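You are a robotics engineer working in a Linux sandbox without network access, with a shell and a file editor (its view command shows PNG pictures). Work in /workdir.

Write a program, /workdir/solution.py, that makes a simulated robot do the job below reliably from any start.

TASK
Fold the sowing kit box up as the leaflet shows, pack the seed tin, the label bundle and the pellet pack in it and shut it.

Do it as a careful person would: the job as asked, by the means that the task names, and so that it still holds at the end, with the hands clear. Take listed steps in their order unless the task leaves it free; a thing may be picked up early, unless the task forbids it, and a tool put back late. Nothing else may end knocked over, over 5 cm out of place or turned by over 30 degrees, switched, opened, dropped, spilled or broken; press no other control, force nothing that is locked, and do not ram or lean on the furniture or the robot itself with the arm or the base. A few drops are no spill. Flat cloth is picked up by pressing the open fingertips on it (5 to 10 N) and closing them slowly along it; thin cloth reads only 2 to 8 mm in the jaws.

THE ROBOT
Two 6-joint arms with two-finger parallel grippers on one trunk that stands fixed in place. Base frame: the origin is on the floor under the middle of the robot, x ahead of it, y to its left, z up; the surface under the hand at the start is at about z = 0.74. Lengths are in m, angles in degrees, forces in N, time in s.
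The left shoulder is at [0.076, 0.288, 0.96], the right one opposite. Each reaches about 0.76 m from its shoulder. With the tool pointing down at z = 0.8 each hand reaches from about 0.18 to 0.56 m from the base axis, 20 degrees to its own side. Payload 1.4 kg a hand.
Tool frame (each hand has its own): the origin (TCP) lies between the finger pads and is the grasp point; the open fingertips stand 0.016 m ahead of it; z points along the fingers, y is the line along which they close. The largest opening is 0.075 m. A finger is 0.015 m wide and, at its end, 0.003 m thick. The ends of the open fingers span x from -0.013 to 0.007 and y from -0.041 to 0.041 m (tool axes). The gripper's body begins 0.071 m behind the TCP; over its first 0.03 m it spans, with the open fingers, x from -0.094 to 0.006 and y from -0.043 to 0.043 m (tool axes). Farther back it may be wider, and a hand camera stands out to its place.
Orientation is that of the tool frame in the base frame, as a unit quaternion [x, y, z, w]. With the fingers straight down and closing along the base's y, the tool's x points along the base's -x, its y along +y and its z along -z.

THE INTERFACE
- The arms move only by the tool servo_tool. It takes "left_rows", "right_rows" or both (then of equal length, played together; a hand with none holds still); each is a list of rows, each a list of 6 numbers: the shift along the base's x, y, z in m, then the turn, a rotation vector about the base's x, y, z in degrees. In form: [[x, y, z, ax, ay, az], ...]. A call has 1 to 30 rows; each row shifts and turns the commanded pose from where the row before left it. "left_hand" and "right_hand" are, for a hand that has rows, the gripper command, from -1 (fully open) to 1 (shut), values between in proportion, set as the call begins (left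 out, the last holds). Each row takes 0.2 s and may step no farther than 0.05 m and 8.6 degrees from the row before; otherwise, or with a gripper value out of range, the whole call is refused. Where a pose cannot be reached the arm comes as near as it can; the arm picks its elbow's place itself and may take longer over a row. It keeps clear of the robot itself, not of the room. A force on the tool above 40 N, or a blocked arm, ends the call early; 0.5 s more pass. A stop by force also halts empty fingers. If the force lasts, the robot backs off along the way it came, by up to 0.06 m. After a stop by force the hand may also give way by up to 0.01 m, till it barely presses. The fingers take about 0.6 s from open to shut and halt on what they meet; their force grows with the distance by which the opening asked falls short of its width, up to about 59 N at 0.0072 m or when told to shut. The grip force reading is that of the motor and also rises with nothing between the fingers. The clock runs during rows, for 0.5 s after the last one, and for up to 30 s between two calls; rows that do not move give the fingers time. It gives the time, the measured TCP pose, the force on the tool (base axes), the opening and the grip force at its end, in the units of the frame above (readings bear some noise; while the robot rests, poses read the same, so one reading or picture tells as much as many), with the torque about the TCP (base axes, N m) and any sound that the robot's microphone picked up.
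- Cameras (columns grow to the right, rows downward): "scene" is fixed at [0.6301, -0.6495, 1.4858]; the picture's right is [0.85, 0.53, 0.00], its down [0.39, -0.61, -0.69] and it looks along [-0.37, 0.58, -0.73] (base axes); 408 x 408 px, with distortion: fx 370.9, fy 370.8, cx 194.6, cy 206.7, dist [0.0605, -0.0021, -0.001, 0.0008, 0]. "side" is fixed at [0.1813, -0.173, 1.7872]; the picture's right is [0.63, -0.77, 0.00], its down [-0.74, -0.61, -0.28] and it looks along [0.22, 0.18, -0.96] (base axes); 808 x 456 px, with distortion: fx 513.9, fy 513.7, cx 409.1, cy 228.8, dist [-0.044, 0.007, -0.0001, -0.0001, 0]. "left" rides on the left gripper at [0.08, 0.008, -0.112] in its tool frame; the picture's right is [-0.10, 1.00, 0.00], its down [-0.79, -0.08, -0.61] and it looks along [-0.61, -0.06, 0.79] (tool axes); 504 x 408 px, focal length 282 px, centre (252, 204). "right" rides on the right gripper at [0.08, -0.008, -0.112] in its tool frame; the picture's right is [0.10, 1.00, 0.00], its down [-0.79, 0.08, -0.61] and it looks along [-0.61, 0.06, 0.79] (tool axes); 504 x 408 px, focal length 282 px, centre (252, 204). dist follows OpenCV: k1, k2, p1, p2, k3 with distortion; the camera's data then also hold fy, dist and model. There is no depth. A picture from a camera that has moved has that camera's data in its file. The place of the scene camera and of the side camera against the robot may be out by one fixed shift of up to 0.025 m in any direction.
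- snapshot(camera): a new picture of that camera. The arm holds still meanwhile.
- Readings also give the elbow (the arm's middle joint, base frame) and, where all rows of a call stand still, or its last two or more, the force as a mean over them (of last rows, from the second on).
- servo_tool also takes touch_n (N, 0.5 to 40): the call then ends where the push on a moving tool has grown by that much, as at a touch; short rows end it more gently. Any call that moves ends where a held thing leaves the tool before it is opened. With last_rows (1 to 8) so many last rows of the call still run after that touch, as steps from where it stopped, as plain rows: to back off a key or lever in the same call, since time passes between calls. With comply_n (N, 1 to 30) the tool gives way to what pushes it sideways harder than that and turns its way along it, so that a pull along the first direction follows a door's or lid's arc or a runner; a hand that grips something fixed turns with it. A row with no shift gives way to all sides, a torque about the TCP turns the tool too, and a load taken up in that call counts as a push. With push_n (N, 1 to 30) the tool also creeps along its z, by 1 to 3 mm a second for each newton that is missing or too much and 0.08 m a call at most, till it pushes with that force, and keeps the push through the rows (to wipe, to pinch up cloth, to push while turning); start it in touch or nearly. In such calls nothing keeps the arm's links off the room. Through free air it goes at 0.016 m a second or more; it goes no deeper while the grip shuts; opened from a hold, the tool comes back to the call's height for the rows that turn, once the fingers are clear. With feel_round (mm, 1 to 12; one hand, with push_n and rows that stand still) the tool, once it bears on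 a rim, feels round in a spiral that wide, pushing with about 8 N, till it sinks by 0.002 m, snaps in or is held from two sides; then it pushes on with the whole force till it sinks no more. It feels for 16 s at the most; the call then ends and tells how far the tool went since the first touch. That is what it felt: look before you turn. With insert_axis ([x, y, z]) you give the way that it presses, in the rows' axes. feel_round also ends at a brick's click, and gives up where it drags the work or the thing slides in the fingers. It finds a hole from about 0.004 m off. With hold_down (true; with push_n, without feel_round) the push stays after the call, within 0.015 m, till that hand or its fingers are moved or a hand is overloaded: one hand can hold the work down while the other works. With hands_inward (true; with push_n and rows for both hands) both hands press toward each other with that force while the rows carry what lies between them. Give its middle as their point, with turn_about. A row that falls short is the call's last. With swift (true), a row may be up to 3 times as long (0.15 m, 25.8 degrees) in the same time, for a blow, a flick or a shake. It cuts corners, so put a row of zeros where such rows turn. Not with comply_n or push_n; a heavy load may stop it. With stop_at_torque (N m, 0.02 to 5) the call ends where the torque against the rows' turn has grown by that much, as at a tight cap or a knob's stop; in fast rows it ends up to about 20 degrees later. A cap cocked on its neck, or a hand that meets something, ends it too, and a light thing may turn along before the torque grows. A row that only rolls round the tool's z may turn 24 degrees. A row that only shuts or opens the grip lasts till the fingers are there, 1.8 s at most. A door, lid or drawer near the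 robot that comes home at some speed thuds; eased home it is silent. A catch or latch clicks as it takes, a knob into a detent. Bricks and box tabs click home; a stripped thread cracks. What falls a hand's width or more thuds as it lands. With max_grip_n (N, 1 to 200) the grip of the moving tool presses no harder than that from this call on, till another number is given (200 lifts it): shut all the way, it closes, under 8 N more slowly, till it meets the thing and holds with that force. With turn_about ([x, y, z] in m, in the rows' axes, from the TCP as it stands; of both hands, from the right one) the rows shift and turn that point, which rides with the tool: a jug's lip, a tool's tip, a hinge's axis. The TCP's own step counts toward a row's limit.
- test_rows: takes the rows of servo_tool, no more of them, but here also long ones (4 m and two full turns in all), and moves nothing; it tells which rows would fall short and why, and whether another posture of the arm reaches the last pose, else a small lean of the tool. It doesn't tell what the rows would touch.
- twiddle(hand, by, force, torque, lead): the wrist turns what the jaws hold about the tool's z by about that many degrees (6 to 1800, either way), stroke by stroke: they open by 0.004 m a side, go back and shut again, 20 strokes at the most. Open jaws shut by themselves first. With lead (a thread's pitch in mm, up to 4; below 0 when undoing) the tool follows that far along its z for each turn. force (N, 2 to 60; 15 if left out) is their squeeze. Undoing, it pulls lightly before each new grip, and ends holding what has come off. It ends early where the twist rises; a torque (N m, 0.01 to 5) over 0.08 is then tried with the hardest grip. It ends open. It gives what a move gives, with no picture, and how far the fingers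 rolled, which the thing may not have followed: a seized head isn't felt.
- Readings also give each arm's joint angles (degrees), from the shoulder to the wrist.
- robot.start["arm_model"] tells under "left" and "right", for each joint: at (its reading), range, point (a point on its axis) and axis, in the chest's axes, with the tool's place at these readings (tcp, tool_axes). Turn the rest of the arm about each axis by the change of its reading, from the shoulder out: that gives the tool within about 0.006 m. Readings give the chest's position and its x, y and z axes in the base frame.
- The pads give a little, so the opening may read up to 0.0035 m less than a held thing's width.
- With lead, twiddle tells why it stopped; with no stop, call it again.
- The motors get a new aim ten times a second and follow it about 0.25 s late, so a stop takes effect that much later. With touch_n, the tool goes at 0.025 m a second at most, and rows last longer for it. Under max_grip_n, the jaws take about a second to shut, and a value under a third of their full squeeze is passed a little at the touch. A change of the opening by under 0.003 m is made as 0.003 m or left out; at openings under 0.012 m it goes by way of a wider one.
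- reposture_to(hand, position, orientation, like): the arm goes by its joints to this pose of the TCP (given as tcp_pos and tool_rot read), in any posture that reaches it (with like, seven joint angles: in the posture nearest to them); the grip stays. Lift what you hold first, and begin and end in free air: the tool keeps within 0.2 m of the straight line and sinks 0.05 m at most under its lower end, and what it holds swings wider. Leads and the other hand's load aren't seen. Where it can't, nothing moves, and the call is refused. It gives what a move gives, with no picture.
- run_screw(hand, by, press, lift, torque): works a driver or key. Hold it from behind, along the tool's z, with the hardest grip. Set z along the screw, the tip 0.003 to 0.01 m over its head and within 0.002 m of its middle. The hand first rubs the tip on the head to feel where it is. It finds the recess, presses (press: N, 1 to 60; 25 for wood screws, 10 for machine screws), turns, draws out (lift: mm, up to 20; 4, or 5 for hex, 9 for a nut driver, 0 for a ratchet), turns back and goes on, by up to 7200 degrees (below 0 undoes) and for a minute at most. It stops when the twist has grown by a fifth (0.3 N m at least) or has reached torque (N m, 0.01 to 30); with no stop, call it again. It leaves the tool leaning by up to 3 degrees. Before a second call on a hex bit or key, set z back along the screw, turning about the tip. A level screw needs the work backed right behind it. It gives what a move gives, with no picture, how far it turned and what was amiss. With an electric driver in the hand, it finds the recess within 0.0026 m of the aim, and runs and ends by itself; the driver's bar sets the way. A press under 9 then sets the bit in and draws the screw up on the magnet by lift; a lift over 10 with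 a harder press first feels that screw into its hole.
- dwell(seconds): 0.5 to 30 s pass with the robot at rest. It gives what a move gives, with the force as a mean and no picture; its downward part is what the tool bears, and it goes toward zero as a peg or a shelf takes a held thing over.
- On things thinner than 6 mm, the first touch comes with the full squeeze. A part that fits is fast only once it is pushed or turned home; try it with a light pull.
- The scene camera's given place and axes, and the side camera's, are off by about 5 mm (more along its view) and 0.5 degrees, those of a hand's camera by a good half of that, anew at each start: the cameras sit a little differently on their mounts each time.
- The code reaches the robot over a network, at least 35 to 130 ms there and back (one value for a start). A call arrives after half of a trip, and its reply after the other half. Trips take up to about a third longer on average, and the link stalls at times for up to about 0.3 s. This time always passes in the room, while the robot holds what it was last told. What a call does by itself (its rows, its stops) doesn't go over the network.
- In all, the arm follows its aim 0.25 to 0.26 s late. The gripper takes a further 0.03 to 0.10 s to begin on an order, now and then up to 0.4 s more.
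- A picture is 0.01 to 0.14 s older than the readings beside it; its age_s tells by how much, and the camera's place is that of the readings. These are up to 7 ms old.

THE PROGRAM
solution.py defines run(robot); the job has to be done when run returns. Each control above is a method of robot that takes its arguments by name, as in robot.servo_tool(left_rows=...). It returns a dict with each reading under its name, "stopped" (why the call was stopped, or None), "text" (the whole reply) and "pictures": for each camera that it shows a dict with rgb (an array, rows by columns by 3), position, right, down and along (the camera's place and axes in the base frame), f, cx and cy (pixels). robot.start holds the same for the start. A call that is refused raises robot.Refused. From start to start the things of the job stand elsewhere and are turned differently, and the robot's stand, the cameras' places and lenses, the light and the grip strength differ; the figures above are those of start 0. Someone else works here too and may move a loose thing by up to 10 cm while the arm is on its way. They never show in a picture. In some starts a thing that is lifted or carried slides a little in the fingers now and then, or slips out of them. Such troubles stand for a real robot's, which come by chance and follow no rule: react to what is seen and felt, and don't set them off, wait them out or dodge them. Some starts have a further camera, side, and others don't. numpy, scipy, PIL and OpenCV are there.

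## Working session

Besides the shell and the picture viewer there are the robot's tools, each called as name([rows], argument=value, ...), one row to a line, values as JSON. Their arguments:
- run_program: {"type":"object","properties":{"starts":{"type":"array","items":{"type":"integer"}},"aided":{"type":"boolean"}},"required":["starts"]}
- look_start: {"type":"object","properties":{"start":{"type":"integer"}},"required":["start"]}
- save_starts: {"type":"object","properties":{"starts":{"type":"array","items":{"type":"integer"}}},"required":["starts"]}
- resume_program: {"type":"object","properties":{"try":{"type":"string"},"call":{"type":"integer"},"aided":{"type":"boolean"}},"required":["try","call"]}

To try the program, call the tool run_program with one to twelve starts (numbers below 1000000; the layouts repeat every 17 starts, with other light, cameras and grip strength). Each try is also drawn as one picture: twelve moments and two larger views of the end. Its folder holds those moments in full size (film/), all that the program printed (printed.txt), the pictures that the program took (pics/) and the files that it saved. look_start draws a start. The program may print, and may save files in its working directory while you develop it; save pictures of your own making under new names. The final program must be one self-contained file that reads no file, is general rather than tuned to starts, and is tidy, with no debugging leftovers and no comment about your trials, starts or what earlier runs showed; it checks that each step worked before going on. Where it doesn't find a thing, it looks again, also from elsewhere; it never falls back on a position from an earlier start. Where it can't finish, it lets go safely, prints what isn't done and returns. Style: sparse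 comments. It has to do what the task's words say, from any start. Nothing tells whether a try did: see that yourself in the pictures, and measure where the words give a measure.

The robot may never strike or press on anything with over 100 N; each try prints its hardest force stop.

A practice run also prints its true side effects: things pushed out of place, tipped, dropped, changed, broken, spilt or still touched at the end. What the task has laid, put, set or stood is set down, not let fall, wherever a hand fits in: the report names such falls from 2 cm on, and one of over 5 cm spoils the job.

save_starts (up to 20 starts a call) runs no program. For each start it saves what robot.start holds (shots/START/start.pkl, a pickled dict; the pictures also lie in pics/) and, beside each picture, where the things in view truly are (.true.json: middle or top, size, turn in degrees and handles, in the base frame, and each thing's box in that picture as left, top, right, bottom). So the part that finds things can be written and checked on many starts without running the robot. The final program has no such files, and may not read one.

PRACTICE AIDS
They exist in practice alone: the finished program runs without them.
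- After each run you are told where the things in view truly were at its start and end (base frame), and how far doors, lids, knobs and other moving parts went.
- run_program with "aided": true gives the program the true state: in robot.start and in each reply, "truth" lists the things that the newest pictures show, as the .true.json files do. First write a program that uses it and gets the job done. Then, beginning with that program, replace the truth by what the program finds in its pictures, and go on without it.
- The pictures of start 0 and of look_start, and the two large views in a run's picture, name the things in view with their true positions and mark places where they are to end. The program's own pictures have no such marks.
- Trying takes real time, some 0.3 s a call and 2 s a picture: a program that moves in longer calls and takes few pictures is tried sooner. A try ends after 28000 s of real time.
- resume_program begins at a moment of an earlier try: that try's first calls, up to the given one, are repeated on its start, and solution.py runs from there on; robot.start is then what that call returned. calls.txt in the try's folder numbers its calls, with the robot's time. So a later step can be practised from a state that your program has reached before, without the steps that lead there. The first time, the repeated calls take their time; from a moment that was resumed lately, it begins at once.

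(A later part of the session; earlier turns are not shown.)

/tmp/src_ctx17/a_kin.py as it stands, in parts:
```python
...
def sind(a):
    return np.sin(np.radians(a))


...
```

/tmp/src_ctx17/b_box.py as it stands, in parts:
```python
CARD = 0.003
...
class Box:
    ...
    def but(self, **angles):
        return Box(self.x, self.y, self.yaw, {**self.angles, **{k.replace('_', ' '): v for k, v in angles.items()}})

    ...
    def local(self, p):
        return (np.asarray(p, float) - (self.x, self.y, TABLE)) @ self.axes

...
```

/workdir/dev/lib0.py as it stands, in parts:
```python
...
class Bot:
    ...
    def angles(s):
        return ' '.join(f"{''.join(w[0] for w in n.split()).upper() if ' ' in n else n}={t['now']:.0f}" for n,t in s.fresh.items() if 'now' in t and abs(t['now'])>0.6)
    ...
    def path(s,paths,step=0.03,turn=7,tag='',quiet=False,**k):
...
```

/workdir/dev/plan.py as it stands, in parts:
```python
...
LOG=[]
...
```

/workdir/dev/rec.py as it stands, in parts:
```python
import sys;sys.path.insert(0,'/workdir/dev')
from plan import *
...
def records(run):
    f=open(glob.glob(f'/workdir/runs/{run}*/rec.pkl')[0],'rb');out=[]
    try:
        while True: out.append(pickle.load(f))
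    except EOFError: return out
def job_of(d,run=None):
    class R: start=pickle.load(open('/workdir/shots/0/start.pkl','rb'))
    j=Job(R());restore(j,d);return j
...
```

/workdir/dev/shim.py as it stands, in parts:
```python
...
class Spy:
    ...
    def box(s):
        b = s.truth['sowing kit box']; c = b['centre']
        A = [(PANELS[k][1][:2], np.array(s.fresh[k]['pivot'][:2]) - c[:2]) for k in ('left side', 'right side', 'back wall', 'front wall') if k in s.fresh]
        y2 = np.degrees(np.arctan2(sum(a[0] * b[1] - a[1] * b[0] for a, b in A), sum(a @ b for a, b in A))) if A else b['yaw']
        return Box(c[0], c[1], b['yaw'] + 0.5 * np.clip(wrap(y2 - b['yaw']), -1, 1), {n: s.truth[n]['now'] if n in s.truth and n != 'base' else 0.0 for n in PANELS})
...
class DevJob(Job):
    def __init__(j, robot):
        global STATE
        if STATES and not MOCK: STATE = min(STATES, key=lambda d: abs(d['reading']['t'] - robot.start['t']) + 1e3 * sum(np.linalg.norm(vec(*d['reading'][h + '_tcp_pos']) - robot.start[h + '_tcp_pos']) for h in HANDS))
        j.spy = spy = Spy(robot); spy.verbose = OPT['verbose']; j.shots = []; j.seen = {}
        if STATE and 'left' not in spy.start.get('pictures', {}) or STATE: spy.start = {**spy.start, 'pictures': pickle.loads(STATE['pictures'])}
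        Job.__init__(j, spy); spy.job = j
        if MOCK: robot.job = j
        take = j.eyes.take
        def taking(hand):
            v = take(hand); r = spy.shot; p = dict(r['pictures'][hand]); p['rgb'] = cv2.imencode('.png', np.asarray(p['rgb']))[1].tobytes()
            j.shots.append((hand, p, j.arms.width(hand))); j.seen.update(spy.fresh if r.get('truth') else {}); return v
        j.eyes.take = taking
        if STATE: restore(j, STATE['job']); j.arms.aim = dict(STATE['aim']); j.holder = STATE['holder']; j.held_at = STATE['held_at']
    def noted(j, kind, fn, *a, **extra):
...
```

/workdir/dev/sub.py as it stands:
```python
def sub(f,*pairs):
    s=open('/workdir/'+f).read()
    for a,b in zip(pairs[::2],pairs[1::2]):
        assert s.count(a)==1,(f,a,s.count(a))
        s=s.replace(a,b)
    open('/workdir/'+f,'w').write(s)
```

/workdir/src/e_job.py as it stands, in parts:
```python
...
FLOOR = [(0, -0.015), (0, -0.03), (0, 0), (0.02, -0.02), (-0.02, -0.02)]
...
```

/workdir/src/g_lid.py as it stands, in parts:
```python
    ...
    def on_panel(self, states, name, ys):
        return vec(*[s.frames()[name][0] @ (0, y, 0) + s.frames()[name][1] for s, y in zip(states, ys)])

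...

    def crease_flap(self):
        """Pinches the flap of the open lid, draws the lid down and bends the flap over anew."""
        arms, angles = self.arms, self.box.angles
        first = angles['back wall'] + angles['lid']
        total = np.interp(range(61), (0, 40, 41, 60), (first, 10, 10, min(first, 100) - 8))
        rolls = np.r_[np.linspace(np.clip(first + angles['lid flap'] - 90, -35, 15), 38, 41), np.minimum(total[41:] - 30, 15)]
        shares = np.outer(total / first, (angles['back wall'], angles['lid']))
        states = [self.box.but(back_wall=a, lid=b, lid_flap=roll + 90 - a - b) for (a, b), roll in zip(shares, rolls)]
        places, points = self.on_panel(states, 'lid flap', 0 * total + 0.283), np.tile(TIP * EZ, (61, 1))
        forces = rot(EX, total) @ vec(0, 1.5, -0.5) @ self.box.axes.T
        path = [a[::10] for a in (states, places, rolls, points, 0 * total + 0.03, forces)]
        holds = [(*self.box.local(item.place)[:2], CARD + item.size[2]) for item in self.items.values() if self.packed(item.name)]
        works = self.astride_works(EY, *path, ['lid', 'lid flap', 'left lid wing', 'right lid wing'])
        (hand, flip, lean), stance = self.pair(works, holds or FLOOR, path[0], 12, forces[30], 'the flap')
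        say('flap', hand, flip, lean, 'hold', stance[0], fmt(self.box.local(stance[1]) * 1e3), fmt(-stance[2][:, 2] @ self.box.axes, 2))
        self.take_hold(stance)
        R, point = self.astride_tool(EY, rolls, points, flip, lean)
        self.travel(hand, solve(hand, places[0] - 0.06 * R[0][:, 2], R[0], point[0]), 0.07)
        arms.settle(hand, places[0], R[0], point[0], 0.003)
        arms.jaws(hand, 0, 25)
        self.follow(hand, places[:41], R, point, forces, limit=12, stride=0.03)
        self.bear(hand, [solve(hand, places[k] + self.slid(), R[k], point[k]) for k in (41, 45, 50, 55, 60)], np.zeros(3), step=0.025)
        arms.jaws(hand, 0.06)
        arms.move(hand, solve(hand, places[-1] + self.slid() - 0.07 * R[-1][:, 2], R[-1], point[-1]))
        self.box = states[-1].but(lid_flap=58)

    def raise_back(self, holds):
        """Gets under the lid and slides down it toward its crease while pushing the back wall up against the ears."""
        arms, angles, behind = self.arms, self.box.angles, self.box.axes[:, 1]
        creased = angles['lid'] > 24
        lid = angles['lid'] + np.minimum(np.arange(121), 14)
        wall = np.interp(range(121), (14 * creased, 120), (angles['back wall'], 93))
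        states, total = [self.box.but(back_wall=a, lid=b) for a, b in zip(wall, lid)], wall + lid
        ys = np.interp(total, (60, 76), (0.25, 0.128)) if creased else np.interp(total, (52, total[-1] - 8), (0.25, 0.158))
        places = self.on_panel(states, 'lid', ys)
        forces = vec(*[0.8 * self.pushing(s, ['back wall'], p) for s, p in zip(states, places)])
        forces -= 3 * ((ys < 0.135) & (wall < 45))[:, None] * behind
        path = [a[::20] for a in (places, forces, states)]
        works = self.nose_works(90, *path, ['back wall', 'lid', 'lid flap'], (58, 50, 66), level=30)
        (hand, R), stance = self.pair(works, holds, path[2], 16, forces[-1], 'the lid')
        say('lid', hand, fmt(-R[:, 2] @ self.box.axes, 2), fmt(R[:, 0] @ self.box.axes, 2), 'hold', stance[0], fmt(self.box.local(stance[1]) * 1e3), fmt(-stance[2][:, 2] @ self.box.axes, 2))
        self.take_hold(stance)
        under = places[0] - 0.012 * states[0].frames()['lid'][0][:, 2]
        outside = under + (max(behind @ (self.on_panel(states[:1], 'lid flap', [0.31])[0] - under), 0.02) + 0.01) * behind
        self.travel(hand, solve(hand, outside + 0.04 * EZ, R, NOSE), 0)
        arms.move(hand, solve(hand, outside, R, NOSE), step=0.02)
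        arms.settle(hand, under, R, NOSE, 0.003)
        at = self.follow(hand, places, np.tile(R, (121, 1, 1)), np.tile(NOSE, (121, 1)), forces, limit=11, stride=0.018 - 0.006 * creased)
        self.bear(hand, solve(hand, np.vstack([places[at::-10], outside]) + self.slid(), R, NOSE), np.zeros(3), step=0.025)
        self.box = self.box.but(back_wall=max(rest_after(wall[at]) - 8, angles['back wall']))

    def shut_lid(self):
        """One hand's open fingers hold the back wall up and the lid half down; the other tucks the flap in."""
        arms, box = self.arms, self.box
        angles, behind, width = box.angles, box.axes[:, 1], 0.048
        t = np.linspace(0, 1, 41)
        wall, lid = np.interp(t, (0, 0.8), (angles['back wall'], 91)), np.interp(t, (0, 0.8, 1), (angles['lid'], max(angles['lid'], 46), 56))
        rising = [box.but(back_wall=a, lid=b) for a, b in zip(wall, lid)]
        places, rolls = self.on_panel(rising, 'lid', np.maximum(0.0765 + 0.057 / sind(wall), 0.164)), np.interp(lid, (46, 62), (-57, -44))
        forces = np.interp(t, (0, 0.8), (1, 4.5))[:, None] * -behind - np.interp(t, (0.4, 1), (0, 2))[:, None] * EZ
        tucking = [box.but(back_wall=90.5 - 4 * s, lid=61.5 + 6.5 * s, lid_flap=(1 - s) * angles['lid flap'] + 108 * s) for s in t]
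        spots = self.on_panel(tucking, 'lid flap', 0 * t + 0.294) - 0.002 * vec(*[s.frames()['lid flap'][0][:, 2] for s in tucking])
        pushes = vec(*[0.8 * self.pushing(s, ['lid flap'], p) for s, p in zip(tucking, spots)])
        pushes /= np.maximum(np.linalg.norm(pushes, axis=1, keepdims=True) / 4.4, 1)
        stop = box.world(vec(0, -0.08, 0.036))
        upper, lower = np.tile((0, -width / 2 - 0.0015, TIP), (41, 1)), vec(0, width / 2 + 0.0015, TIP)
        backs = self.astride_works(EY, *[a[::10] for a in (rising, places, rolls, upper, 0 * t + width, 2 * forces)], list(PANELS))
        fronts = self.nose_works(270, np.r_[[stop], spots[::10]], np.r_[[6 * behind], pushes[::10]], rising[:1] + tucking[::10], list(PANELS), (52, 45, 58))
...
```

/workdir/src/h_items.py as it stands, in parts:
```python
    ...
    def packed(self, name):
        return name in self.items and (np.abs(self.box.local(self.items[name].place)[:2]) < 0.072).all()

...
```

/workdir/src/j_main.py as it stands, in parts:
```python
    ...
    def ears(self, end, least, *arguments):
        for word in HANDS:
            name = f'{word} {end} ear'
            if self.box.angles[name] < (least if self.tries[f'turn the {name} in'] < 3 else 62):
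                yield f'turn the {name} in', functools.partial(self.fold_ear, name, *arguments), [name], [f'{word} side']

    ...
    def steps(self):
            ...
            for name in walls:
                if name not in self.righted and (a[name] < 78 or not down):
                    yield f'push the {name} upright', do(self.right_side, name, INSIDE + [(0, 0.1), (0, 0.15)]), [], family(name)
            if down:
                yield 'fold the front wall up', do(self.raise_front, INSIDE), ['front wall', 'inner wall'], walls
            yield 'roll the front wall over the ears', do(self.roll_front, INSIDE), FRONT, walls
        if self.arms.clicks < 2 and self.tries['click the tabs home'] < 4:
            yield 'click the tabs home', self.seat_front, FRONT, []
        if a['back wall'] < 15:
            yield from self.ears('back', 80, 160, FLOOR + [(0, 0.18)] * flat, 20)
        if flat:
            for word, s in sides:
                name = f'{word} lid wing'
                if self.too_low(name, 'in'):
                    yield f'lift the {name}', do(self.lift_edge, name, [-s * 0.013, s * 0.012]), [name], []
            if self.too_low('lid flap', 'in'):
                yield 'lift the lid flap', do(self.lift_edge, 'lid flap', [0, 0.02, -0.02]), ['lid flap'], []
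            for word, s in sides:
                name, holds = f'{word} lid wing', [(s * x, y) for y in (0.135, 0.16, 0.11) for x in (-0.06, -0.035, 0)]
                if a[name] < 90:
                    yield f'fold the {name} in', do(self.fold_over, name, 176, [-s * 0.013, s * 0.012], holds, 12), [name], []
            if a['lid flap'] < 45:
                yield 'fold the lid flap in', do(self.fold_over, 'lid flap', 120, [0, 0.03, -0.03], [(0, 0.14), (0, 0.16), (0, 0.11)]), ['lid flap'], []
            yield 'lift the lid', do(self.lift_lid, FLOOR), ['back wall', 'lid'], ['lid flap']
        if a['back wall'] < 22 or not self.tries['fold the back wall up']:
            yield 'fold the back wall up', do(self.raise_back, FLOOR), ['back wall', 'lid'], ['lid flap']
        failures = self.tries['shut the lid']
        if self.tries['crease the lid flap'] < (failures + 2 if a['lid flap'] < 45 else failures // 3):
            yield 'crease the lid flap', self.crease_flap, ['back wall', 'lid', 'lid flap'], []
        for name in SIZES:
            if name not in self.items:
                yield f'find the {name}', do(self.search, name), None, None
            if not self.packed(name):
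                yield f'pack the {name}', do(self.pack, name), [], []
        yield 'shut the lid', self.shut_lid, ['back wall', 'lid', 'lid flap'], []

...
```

```bash
cd /workdir && sed -i "s/        if STATE: restore(j, STATE\['job'\]); j.arms.aim/        j.tries.update(OPT.get('tries', {}))\n        if STATE: restore(j, STATE['job']); j.arms.aim/" dev/shim.py && ./mk 'OPT.update(until="", trust=False, limit=4, tries={"fold the back wall up":1})' - 086_start42:1048
```

```text
(no output)
```

resume_program(try="086_start42", call=1048, aided=true)

```text
start 42: the program ran to its end; ended at 2125 s after 77 calls; force stops 0; side effects: none; picture: runs/087_start42/film.png
truly, at the start (base frame, m): sowing kit box middle [0.313, 0.242, 0.741], turned -22.0 degrees; seed tin middle [0.494, 0.183, 0.75], turned 12.0 degrees; sowing kit box inside top [0.313, 0.244, 0.743], turned -22.0 degrees; label bundle middle [0.395, -0.089, 0.749], turned 75.0 degrees; pellet pack middle [0.293, -0.036, 0.75], turned -24.0 degrees; sowing kit box left back ear middle [0.253, 0.375, 0.741], turned to 0.0 degrees (shut 90.0, open 0.0); sowing kit box back wall middle [0.351, 0.336, 0.741], turned to -0.0 degrees (shut 90.0, open 0.0); sowing kit box left side middle [0.215, 0.282, 0.741], turned to -0.0 degrees (shut 90.0, open 0.0); sowing kit box left lid wing middle [0.3, 0.463, 0.741], turned to 0.0 degrees (shut 90.0, open 0.0); sowing kit box lid middle [0.387, 0.424, 0.741], turned to 0.0 degrees (shut 90.0, open 0.0); sowing kit box inner wall middle [0.254, 0.099, 0.741], turned to 0.0 degrees (shut 90.0, open 0.0); sowing kit box wall top middle [0.264, 0.124, 0.741], turned to -0.0 degrees (shut 90.0, open 0.0); sowing kit box right back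 ear middle [0.448, 0.295, 0.741], turned to 0.0 degrees (shut 90.0, open 0.0); sowing kit box right front ear middle [0.372, 0.108, 0.741], turned to -0.0 degrees (shut 90.0, open 0.0); sowing kit box front wall middle [0.275, 0.149, 0.741], turned to -0.0 degrees (shut 90.0, open 0.0); sowing kit box right side middle [0.411, 0.202, 0.741], turned to -0.0 degrees (shut 90.0, open 0.0)
truly, at the end (base frame, m): sowing kit box middle [0.386, -0.042, 0.741], turned -10.0 degrees; seed tin middle [0.346, -0.052, 0.753], turned -34.0 degrees; sowing kit box inside top [0.386, -0.04, 0.743], turned -10.0 degrees; label bundle middle [0.39, -0.012, 0.752], turned -10.0 degrees; pellet pack middle [0.405, -0.064, 0.753], turned -100.0 degrees; sowing kit box lid flap middle [0.427, 0.187, 0.867], turned to 43.2 degrees (shut 90.0, open 0.0); sowing kit box left lid wing middle [0.344, 0.136, 0.815], turned to 102.3 degrees (shut 90.0, open 0.0); sowing kit box wall top middle [0.373, -0.114, 0.79], turned to 78.8 degrees (shut 90.0, open 0.0); sowing kit box lid middle [0.417, 0.132, 0.8], turned to 27.8 degrees (shut 90.0, open 0.0); sowing kit box left front ear middle [0.322, -0.105, 0.765], turned to 89.6 degrees (shut 90.0, open 0.0); sowing kit box inner wall middle [0.374, -0.11, 0.767], turned to 100.2 degrees (shut 90.0, open 0.0); sowing kit box front wall middle [0.373, -0.117, 0.766], turned to 89.5 degrees (shut 90.0, open 0.0); sowing kit box left side middle [0.307, -0.028, 0.766], turned to 91.4 degrees (shut 90.0, open 0.0); sowing kit box right front ear middle [0.424, -0.123, 0.765], turned to 89.6 degrees (shut 90.0, open 0.0); sowing kit box left back ear middle [0.346, 0.04, 0.765], turned to 89.3 degrees (shut 90.0, open 0.0); sowing kit box right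 lid wing middle [0.488, 0.11, 0.815], turned to 103.0 degrees (shut 90.0, open 0.0)
truly, parts that move: sowing kit box left back ear turns from 90 (shut) to 0 (open) degrees: 0 at the start, -75.9 to 155.6 on the way, 89.3 at the end; sowing kit box back wall turns from 90 (shut) to 0 (open) degrees: -0 at the start, -1.1 to 91.3 on the way, 13.5 at the end; sowing kit box left side turns from 90 (shut) to 0 (open) degrees: -0 at the start, -0 to 161.7 on the way, 91.4 at the end; sowing kit box left lid wing turns from 90 (shut) to 0 (open) degrees: 0 at the start, 0 to 172 on the way, 102.3 at the end; sowing kit box lid turns from 90 (shut) to 0 (open) degrees: 0 at the start, -0.3 to 82.2 on the way, 27.8 at the end; sowing kit box inner wall turns from 90 (shut) to 0 (open) degrees: 0 at the start, 0 to 110 on the way, 100.2 at the end; sowing kit box wall top turns from 90 (shut) to 0 (open) degrees: -0 at the start, -0.8 to 97.3 on the way, 78.8 at the end; sowing kit box right back ear turns from 90 (shut) to 0 (open) degrees: 0 at the start, -78.4 to 157.8 on the way, 89.4 at the end
```

```bash
cd /workdir; cut -c1-200 runs/087_start42/out.txt | grep -v "^      err" | head -90
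```

```text
STEP crease the lid flap 1
flap left 1 20 hold right [-36.0 -11.0 23.0] [0.00 -0.26 0.97]
#1049 L[-23 424 248] w0 f[-1 -1 -0]
#1050 R[-28 -8 99] w0 f[-1 -1 0]  box 384 -42 -0.1
#1051 R[-27 -6 38] w0 f[-1 0 0]  box 384 -42 -0.2
#1052 R[-28 -6 33] w0 f[-2 -2 1] 
#1053 R[-29 -10 24] w0 f[-0 -0 -3] 
#1054 R[-29 -12 22] w0 f[1 -2 -9]  box 385 -42 -0.2
#1055 L[-19 93 255] w70 f[0 0 0] 
#1056 L[1 107 200] w70 f[2 -0 1] 
#1057 L[4 109 200] w70 f[-0 1 -0] 
#1058 L[6 110 200] w2 f[0 1 -0] BW=47 L=42 LF=16 box 385 -43 -0.2
#1059 L[6 110 200] w2 f[-0 1 -0] 
#1060 L[5 110 201] w2 f[0 0 0] R[-29 -12 22] w0 f[-0 -0 -11] BW=50 L=38 LF=17
#1061 L[6 140 193] w2 f[-3 2 0] R[-28 -13 22] w0 f[-1 -1 -9] BW=41 L=36 LF=30 box 384 -42 -0.2
#1062 L[6 172 177] w2 f[-3 2 0] R[-29 -13 23] w0 f[-0 -2 -10] BW=32 L=33 LF=46
#1063 L[6 199 156] w2 f[-0 2 -1] R[-29 -13 23] w0 f[-1 -2 -9] L=29 LF=61 box 384 -42 -0.1
#1064 L[6 219 134] w2 f[-0 1 -1] R[-29 -13 22] w0 f[-0 -2 -10] L=26 LF=74 box 384 -42 0.0
#1065 L[5 236 106] w2 f[0 2 0] R[-30 -14 22] w0 f[-1 -2 -10] L=25 LF=86
#1066 L[5 249 74] w2 f[-1 2 -1] R[-30 -14 22] w0 f[-2 -2 -10] L=22 LF=101
#1067 L[5 256 46] w2 f[0 2 -0] R[-30 -15 22] w0 f[-1 -4 -10] L=11 LF=116
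#1068 L[4 129 197] w2 f[-1 -1 -0] R[-29 -13 23] w0 f[1 -1 -10] BW=45 L=36 LF=24 box 384 -42 0.2
#1069 L[2 129 198] w60 f[-0 -1 0] BW=14 LF=43
#1070 L[2 129 198] w60 f[-0 -0 1] 
#1071 L[-22 113 262] w60 f[2 -3 3] 
#1072 R[-29 -13 95] w0 f[-1 -0 1] 
#1073 R[-76 -41 295] w0 f[-0 0 1] L=29
#1075 L[-78 185 291] w0 f[-1 1 0]  box 384 -42 0.0
LOOK #1076 t2038 cpu2.6 box 386 -43 0.3 err 2.3 -0.7 0.3 FW=90 WT=79 IW=100 BW=14(-7) L=29(+7) LF=43 LS=91(-3) LFE=90 LBE=89(+3) LLW=102(-10) RS=91?(+3) RFE=90 RBE=89(+4) RLW=103(-11) ed tin[4 6]
STEP fold the back wall up 2
REACH no way to reach the lid with both hands
tow right [-13 -17 -0] [-0.00 -0.00 1.00]
#1077 L[-21 422 253] w0 f[-1 -0 -0]  box 384 -42 0.1
#1078 R[2 -76 97] w40 f[0 0 0]  box 384 -42 0.2
#1079 R[4 -75 38] w40 f[-0 0 -1] 
#1080 R[1 -75 34] w40 f[-0 -1 0] 
#1081 R[1 -74 33] w9 f[0 -1 -0] WT=80 IW=101 box 384 -44 -0.1
#1082 R[1 -74 33] w9 f[1 0 -0] 
#1083 R[2 -74 33] w9 f[-3 -2 -2]  box 371 -59 -0.4
#1084 R[2 -74 32] w9 f[-0 -1 -1]  box 371 -59 -0.9
#1085 R[1 -75 32] w35 f[-0 -0 1] WT=79 IW=100 box 371 -59 -0.3
#1086 R[1 -75 32] w35 f[-0 0 -0] 
#1087 R[-1 -76 90] w35 f[-0 0 1] 
#1088 R[-62 -50 288] w0 f[0 0 0]  box 371 -59 -0.4
#1090 L[-66 204 287] w0 f[0 -0 0] 
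LOOK #1091 t2066 cpu1.0 box 372 -60 -0.4 err 1.0 -1.5 -0.1 FW=90 WT=79 IW=100 BW=14?(-7) L=29(+8) LF=43 LS=91(-3) LFE=90 LBE=89(+3) LLW=102(-10) RS=91(+3) RFE=90 RBE=89(+4) RLW=103(-11)
STEP fold the back wall up 3
REACH no way to reach the lid with both hands
tow right [13 20 10] [-0.00 -0.00 1.00]
#1092 L[-13 440 250] w0 f[-0 -1 0] 
#1093 R[2 -77 98] w40 f[0 -2 -0]  box 371 -59 -0.3
#1094 R[2 -77 38] w40 f[-0 -1 1] 
#1095 R[0 -75 34] w40 f[-1 -1 0] 
#1096 R[0 -74 33] w9 f[0 -1 -1] IW=101 box 371 -61 -0.9
#1097 R[0 -74 33] w9 f[-1 -1 -0] 
#1098 R[-0 -73 33] w9 f[0 1 0]  box 385 -43 9.1
#1099 R[0 -73 33] w9 f[1 0 -1]  box 385 -43 9.0
#1100 R[0 -72 33] w9 f[2 2 -0]  box 385 -43 9.1
#1101 R[0 -71 33] w35 f[1 1 0] IW=100
#1102 R[0 -71 33] w35 f[2 -1 -1] 
#1103 R[-0 -72 88] w35 f[3 1 0] 
#1104 R[-76 -36 289] w0 f[-1 -0 -1] L=28
#1106 L[-41 222 282] w0 f[-1 -0 1] 
   surprise right lid wing 92 104 1142
LOOK #1107 t2093 cpu1.2 box 385 -43 9.1 err 0.1 -0.2 0.1 FW=90 WT=79 IW=100 BW=14?(-7) L=28(+8) LF=43 LS=91(-3) LFE=90 LBE=89(+3) LLW=102(-10) RS=91?(+3) RFE=90 RBE=89?(+4) RLW=103(+2) ed tin[1 6]
STEP fold the back wall up 4
REACH no way to reach the lid with both hands
tow right [-0 3 -19] [-0.34 -0.05 0.94]
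#1108 L[43 422 249] w0 f[-0 -0 -0] 
#1109 R[1 -76 97] w40 f[-1 0 0] 
#1110 R[1 -74 37] w40 f[0 1 -0] 
#1111 R[0 -75 34] w40 f[-0 -1 -0] 
#1112 R[-0 -74 32] w40 f[-0 0 0] 
#1113 R[-1 -73 31] w9 f[-1 -0 0] IW=101 box 385 -44 9.0
#1114 R[-1 -73 31] w9 f[-0 0 -1] 
#1115 R[-2 -72 31] w9 f[-1 -0 -1]  box 389 -42 -9.8
#1116 R[-2 -72 31] w9 f[0 0 -0] 
#1117 R[-2 -72 31] w9 f[-1 -0 -2]  box 388 -42 -9.9
#1118 R[-2 -72 31] w9 f[-1 0 0]  box 386 -42 -10.1
#1119 R[-3 -72 31] w35 f[-1 -1 -0] IW=100
#1120 R[-3 -72 31] w35 f[-1 -1 -0] 
#1121 R[-5 -76 88] w35 f[1 1 1] 
#1122 R[-42 -58 289] w0 f[-0 0 0] 
#1124 L[-118 151 292] w0 f[-0 -0 0] 
LOOK #1125 t2125 cpu1.0 box 386 -40 -10.6 err -0.3 1.9 -0.4 FW=90 WT=79 IW=100 BW=14?(-6) L=28(+8) LF=43 LS=91(-3) LFE=90 LBE=89(+3) LLW=102(-10) RS=91(+3) RFE=90 RBE=89(+4) RLW=103(+2) ed tin[2 8]
STOPPED
```

```bash
cd /workdir && cat > /tmp/e3.py <<'EOF'
import sys;sys.path.insert(0,'/workdir/dev')
from sub import sub
sub('src/g_lid.py',
"""    def crease_flap(self):""","""    def crease_flap(self, holds):""",
"""(first, 10, 10, min(first, 100) - 8))""","""(first, 10, 10, min(first, 48) - 8))""",
"""np.minimum(total[41:] - 30, 15)]""","""total[41:] - 26]""",
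"""        holds = [(*self.box.local(item.place)[:2], CARD + item.size[2]) for item in self.items.values() if self.packed(item.name)]
""","",
"""holds or FLOOR""","holds",
"""        self.box = states[-1].but(lid_flap=58)""","""        self.box = states[-1].but(lid_flap=60)""")
sub('src/j_main.py',
"""        if a['back wall'] < 22 or not self.tries['fold the back wall up']:
            yield 'fold the back wall up', do(self.raise_back, FLOOR), ['back wall', 'lid'], ['lid flap']
        failures = self.tries['shut the lid']
        if self.tries['crease the lid flap'] < (failures + 2 if a['lid flap'] < 45 else failures // 3):
            yield 'crease the lid flap', self.crease_flap, ['back wall', 'lid', 'lid flap'], []
""","""        failures = self.tries['shut the lid']
        if self.tries['crease the lid flap'] < (failures + 2 if a['lid flap'] < 42 else failures // 4):
            yield 'crease the lid flap', do(self.crease_flap, floor), ['back wall', 'lid', 'lid flap'], []
        if a['back wall'] < 22 or not self.tries['fold the back wall up']:
            yield 'fold the back wall up', do(self.raise_back, floor), ['back wall', 'lid'], ['lid flap']
""",
"""            yield 'lift the lid', do(self.lift_lid, FLOOR)""","""            yield 'lift the lid', do(self.lift_lid, floor)""",
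"""        if a['back wall'] < 15:
            yield from self.ears('back', 80, 160, FLOOR + [(0, 0.18)] * flat, 20)""",
"""        floor = [(*self.box.local(item.place)[:2], CARD + item.size[2]) for item in self.items.values() if self.packed(item.name)] or FLOOR
        if a['back wall'] < 15:
            yield from self.ears('back', 80, 160, floor + [(0, 0.18)] * flat, 20)""")
EOF
python /tmp/e3.py; cat > dev/cf.py <<'EOF'
import sys;sys.path.insert(0,'/workdir/dev')
from rec import *
for run in sys.argv[1:]:
    R=[x for x in records(run) if x['kind']=='look']
    r2=[x for x in R if x['doing'].startswith('pack')][-1]
    for st in ((7,36,60),(14,29,60),(18,20,60),(15,0,60),(10,45,60)):
        j=job_of(r2['after']);j.box=j.box.but(back_wall=st[0],lid=st[1],lid_flap=st[2]);LOG.clear();t=time.time()
        def th(s): raise Planned
        j.take_hold=th
        floor=[(*j.box.local(item.place)[:2], CARD + item.size[2]) for item in j.items.values() if j.packed(item.name)]
        try: j.raise_back(floor)
        except Planned: pass
        except Trouble as e: LOG.append(str(e))
        print(run,st,*LOG,'%.1fs'%(time.time()-t))
EOF
python dev/cf.py 086_start35 086_start42 086_start47 086_start50; grep -n "raise_back" -r dev/*.py | head -3; grep -h "BW=" runs/087_start42/out.txt | head -0; sed -n 1,20p runs/087_start42/out.txt | grep -c err
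```

```text
086_start35 (7, 36, 60) no way to reach the lid with both hands 0.4s
086_start35 (14, 29, 60) no way to reach the lid with both hands 0.4s
086_start35 (18, 20, 60) lid left [0.00 0.85 0.53] [-1.00 0.00 0.00] hold right [-28.0 -14.0 23.0] [-0.35 -0.36 0.87] 0.4s
086_start35 (15, 0, 60) lid left [0.00 0.85 0.53] [-1.00 0.00 0.00] hold right [-28.0 -14.0 23.0] [-0.18 -0.18 0.97] 0.4s
086_start35 (10, 45, 60) no way to reach the lid with both hands 0.4s
086_start42 (7, 36, 60) no way to reach the lid with both hands 0.4s
086_start42 (14, 29, 60) no way to reach the lid with both hands 0.4s
086_start42 (18, 20, 60) lid left [0.00 0.85 0.53] [-1.00 0.00 0.00] hold right [-36.0 -11.0 23.0] [-0.33 -0.37 0.87] 0.4s
086_start42 (15, 0, 60) lid left [0.00 0.85 0.53] [-1.00 0.00 0.00] hold right [-36.0 -11.0 23.0] [-0.17 -0.19 0.97] 0.3s
086_start42 (10, 45, 60) no way to reach the lid with both hands 0.4s
086_start47 (7, 36, 60) no way to reach the lid with both hands 0.4s
086_start47 (14, 29, 60) no way to reach the lid with both hands 0.4s
086_start47 (18, 20, 60) lid left [0.00 0.85 0.53] [-1.00 0.00 0.00] hold right [-36.0 -11.0 23.0] [-0.00 -0.50 0.87] 0.4s
086_start47 (15, 0, 60) lid left [0.00 0.85 0.53] [-1.00 0.00 0.00] hold right [-36.0 -11.0 23.0] [-0.18 -0.18 0.97] 0.3s
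086_start47 (10, 45, 60) no way to reach the lid with both hands 0.4s
086_start50 (7, 36, 60) no way to reach the lid with both hands 0.5s
086_start50 (14, 29, 60) no way to reach the lid with both hands 0.5s
086_start50 (18, 20, 60) lid right [0.00 0.85 0.53] [1.00 -0.00 0.00] hold left [36.0 -11.0 23.0] [0.01 -0.50 0.87] 0.4s
086_start50 (15, 0, 60) lid right [0.00 0.85 0.53] [1.00 -0.00 0.00] hold left [36.0 -11.0 23.0] [0.18 -0.18 0.97] 0.4s
086_start50 (10, 45, 60) no way to reach the lid with both hands 0.5s
dev/cf.py:11:        try: j.raise_back(floor)
dev/feas.py:28:    o['rb']=wings.but(lid_flap=60,back_wall=7,lid=14),'raise_back',H
dev/t10.py:7:    job.raise_back(H);see()
3
```

```bash
cd /workdir && cat > /tmp/e4.py <<'EOF'
import sys;sys.path.insert(0,'/workdir/dev')
from sub import sub
sub('src/g_lid.py',
"""        creased = angles['lid'] > 24
        lid = angles['lid'] + np.minimum(np.arange(121), 14)
        wall = np.interp(range(121), (14 * creased, 120), (angles['back wall'], 93))
""","""        wall, lid = np.linspace(angles['back wall'], 93, 121), angles['lid'] + np.minimum(np.arange(121), 14)
""",
"""        ys = np.interp(total, (60, 76), (0.25, 0.128)) if creased else np.interp(total, (52, total[-1] - 8), (0.25, 0.158))
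        places = self.on_panel(states, 'lid', ys)
""","""        places = self.on_panel(states, 'lid', np.interp(total, (52, total[-1] - 8), (0.25, 0.158)))
""",
"""        forces -= 3 * ((ys < 0.135) & (wall < 45))[:, None] * behind
""","",
"""stride=0.018 - 0.006 * creased)""","""stride=0.018)""",
"""        places, rolls = self.on_panel(rising, 'lid', np.maximum(0.0765 + 0.057 / sind(wall), 0.164)), np.interp(lid, (46, 62), (-57, -44))
""","""        places = self.on_panel(rising, 'lid', 0.1243 + np.maximum((0.057 - 0.0478 * sind(wall)) / sind(wall + lid), 0.04))
        rolls = np.interp(lid, (46, 62), (-57, -44))
""")
sub('src/j_main.py',
"""        if a['back wall'] < 22 or not self.tries""","""        if max(a['back wall'], a['lid']) < 22 or not self.tries""")
EOF
python /tmp/e4.py; sed -i 's/try: j.raise_back(floor)/j.park=th\n        try: j.shut_lid()/; s/for st in .*/for st in ((7,36,60),(14,29,60),(5,24,60),(22,0,60),(10,45,60),(41,0,60)):/' dev/cf.py; python dev/cf.py 086_start35 086_start47 086_start50
```

```text
086_start35 (7, 36, 60) shut left 1 0 right [-0.00 -0.79 0.62] [-1.00 0.00 -0.00] 0.3s
086_start35 (14, 29, 60) shut left 1 0 right [-0.00 -0.79 0.62] [-1.00 0.00 -0.00] 0.3s
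086_start35 (5, 24, 60) shut left 1 0 right [-0.00 -0.79 0.62] [-1.00 0.00 -0.00] 0.3s
086_start35 (22, 0, 60) shut left 1 0 right [-0.00 -0.79 0.62] [-1.00 0.00 -0.00] 0.3s
086_start35 (10, 45, 60) shut left 1 0 right [-0.00 -0.79 0.62] [-1.00 0.00 -0.00] 0.3s
086_start35 (41, 0, 60) shut left 1 0 right [-0.00 -0.79 0.62] [-1.00 0.00 -0.00] 0.3s
086_start47 (7, 36, 60) shut left 1 0 right [-0.00 -0.79 0.62] [-1.00 0.00 -0.00] 0.2s
086_start47 (14, 29, 60) shut left 1 0 right [-0.00 -0.79 0.62] [-1.00 0.00 -0.00] 0.3s
086_start47 (5, 24, 60) shut left 1 0 right [-0.00 -0.79 0.62] [-1.00 0.00 -0.00] 0.3s
086_start47 (22, 0, 60) shut left 1 0 right [-0.00 -0.79 0.62] [-1.00 0.00 -0.00] 0.3s
086_start47 (10, 45, 60) shut left 1 0 right [-0.00 -0.79 0.62] [-1.00 0.00 -0.00] 0.2s
086_start47 (41, 0, 60) shut left 1 0 right [-0.00 -0.79 0.62] [-1.00 0.00 -0.00] 0.2s
086_start50 (7, 36, 60) shut right -1 0 left [-0.00 -0.79 0.62] [1.00 -0.00 0.00] 0.3s
086_start50 (14, 29, 60) shut right -1 0 left [-0.00 -0.79 0.62] [1.00 -0.00 0.00] 0.3s
086_start50 (5, 24, 60) shut right -1 0 left [-0.00 -0.79 0.62] [1.00 -0.00 0.00] 0.3s
086_start50 (22, 0, 60) shut right -1 0 left [-0.00 -0.79 0.62] [1.00 -0.00 0.00] 0.3s
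086_start50 (10, 45, 60) shut right -1 0 left [-0.00 -0.79 0.62] [1.00 -0.00 0.00] 0.3s
086_start50 (41, 0, 60) shut right -1 0 left [-0.00 -0.79 0.62] [1.00 -0.00 0.00] 0.3s
```

```bash
cd /workdir && ls && wc -l src/*.py && cat mk && ls runs | tail -20
```

```text
__pycache__
dev
mk
o
oe
of
pics
rl
runs
seg
shots
solution.py
src
ss
start0
sx
tr.py
   180 src/a_kin.py
   185 src/b_box.py
   138 src/c_arms.py
   446 src/d_eyes.py
   137 src/e_job.py
   429 src/f_two.py
   235 src/g_lid.py
   212 src/h_items.py
    99 src/i_look.py
   162 src/j_main.py
  2223 total
#!/bin/bash
# mk 'python options' [start|-] [run:call ...]
export OMP_NUM_THREADS=1 OPENBLAS_NUM_THREADS=1
cd /workdir; python - "${@:3}" > /tmp/state.py <<'P'
import sys,glob,pickle,zlib
B=[]
for a in sys.argv[1:]:
    run,n=a.split(':'); b=None
    f=open(glob.glob(f'runs/{run}*/states.pkl')[0],'rb')
    try:
        while True:
            d=pickle.load(f)
            if d['n']==int(n): b=d
    except EOFError: pass
    assert b; B.append(b)
print('\nSTATE_BYTES =',repr(zlib.compress(pickle.dumps(B)) if B else None))
P
cat src/*.py /tmp/state.py dev/shim.py > solution.py
if [ -f "$1" ]; then cat "$1" >> solution.py; else echo "$1" >> solution.py; fi
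if [ "$2" != "-" ]; then python dev/dry.py ${2:-0}; else python -m py_compile solution.py; fi
085_start27
085_start28
085_start29
085_start30
085_start31
085_start32
085_start33
086_start34
086_start35
086_start36
086_start37
086_start41
086_start42
086_start43
086_start44
086_start46
086_start47
086_start49
086_start50
087_start42
```

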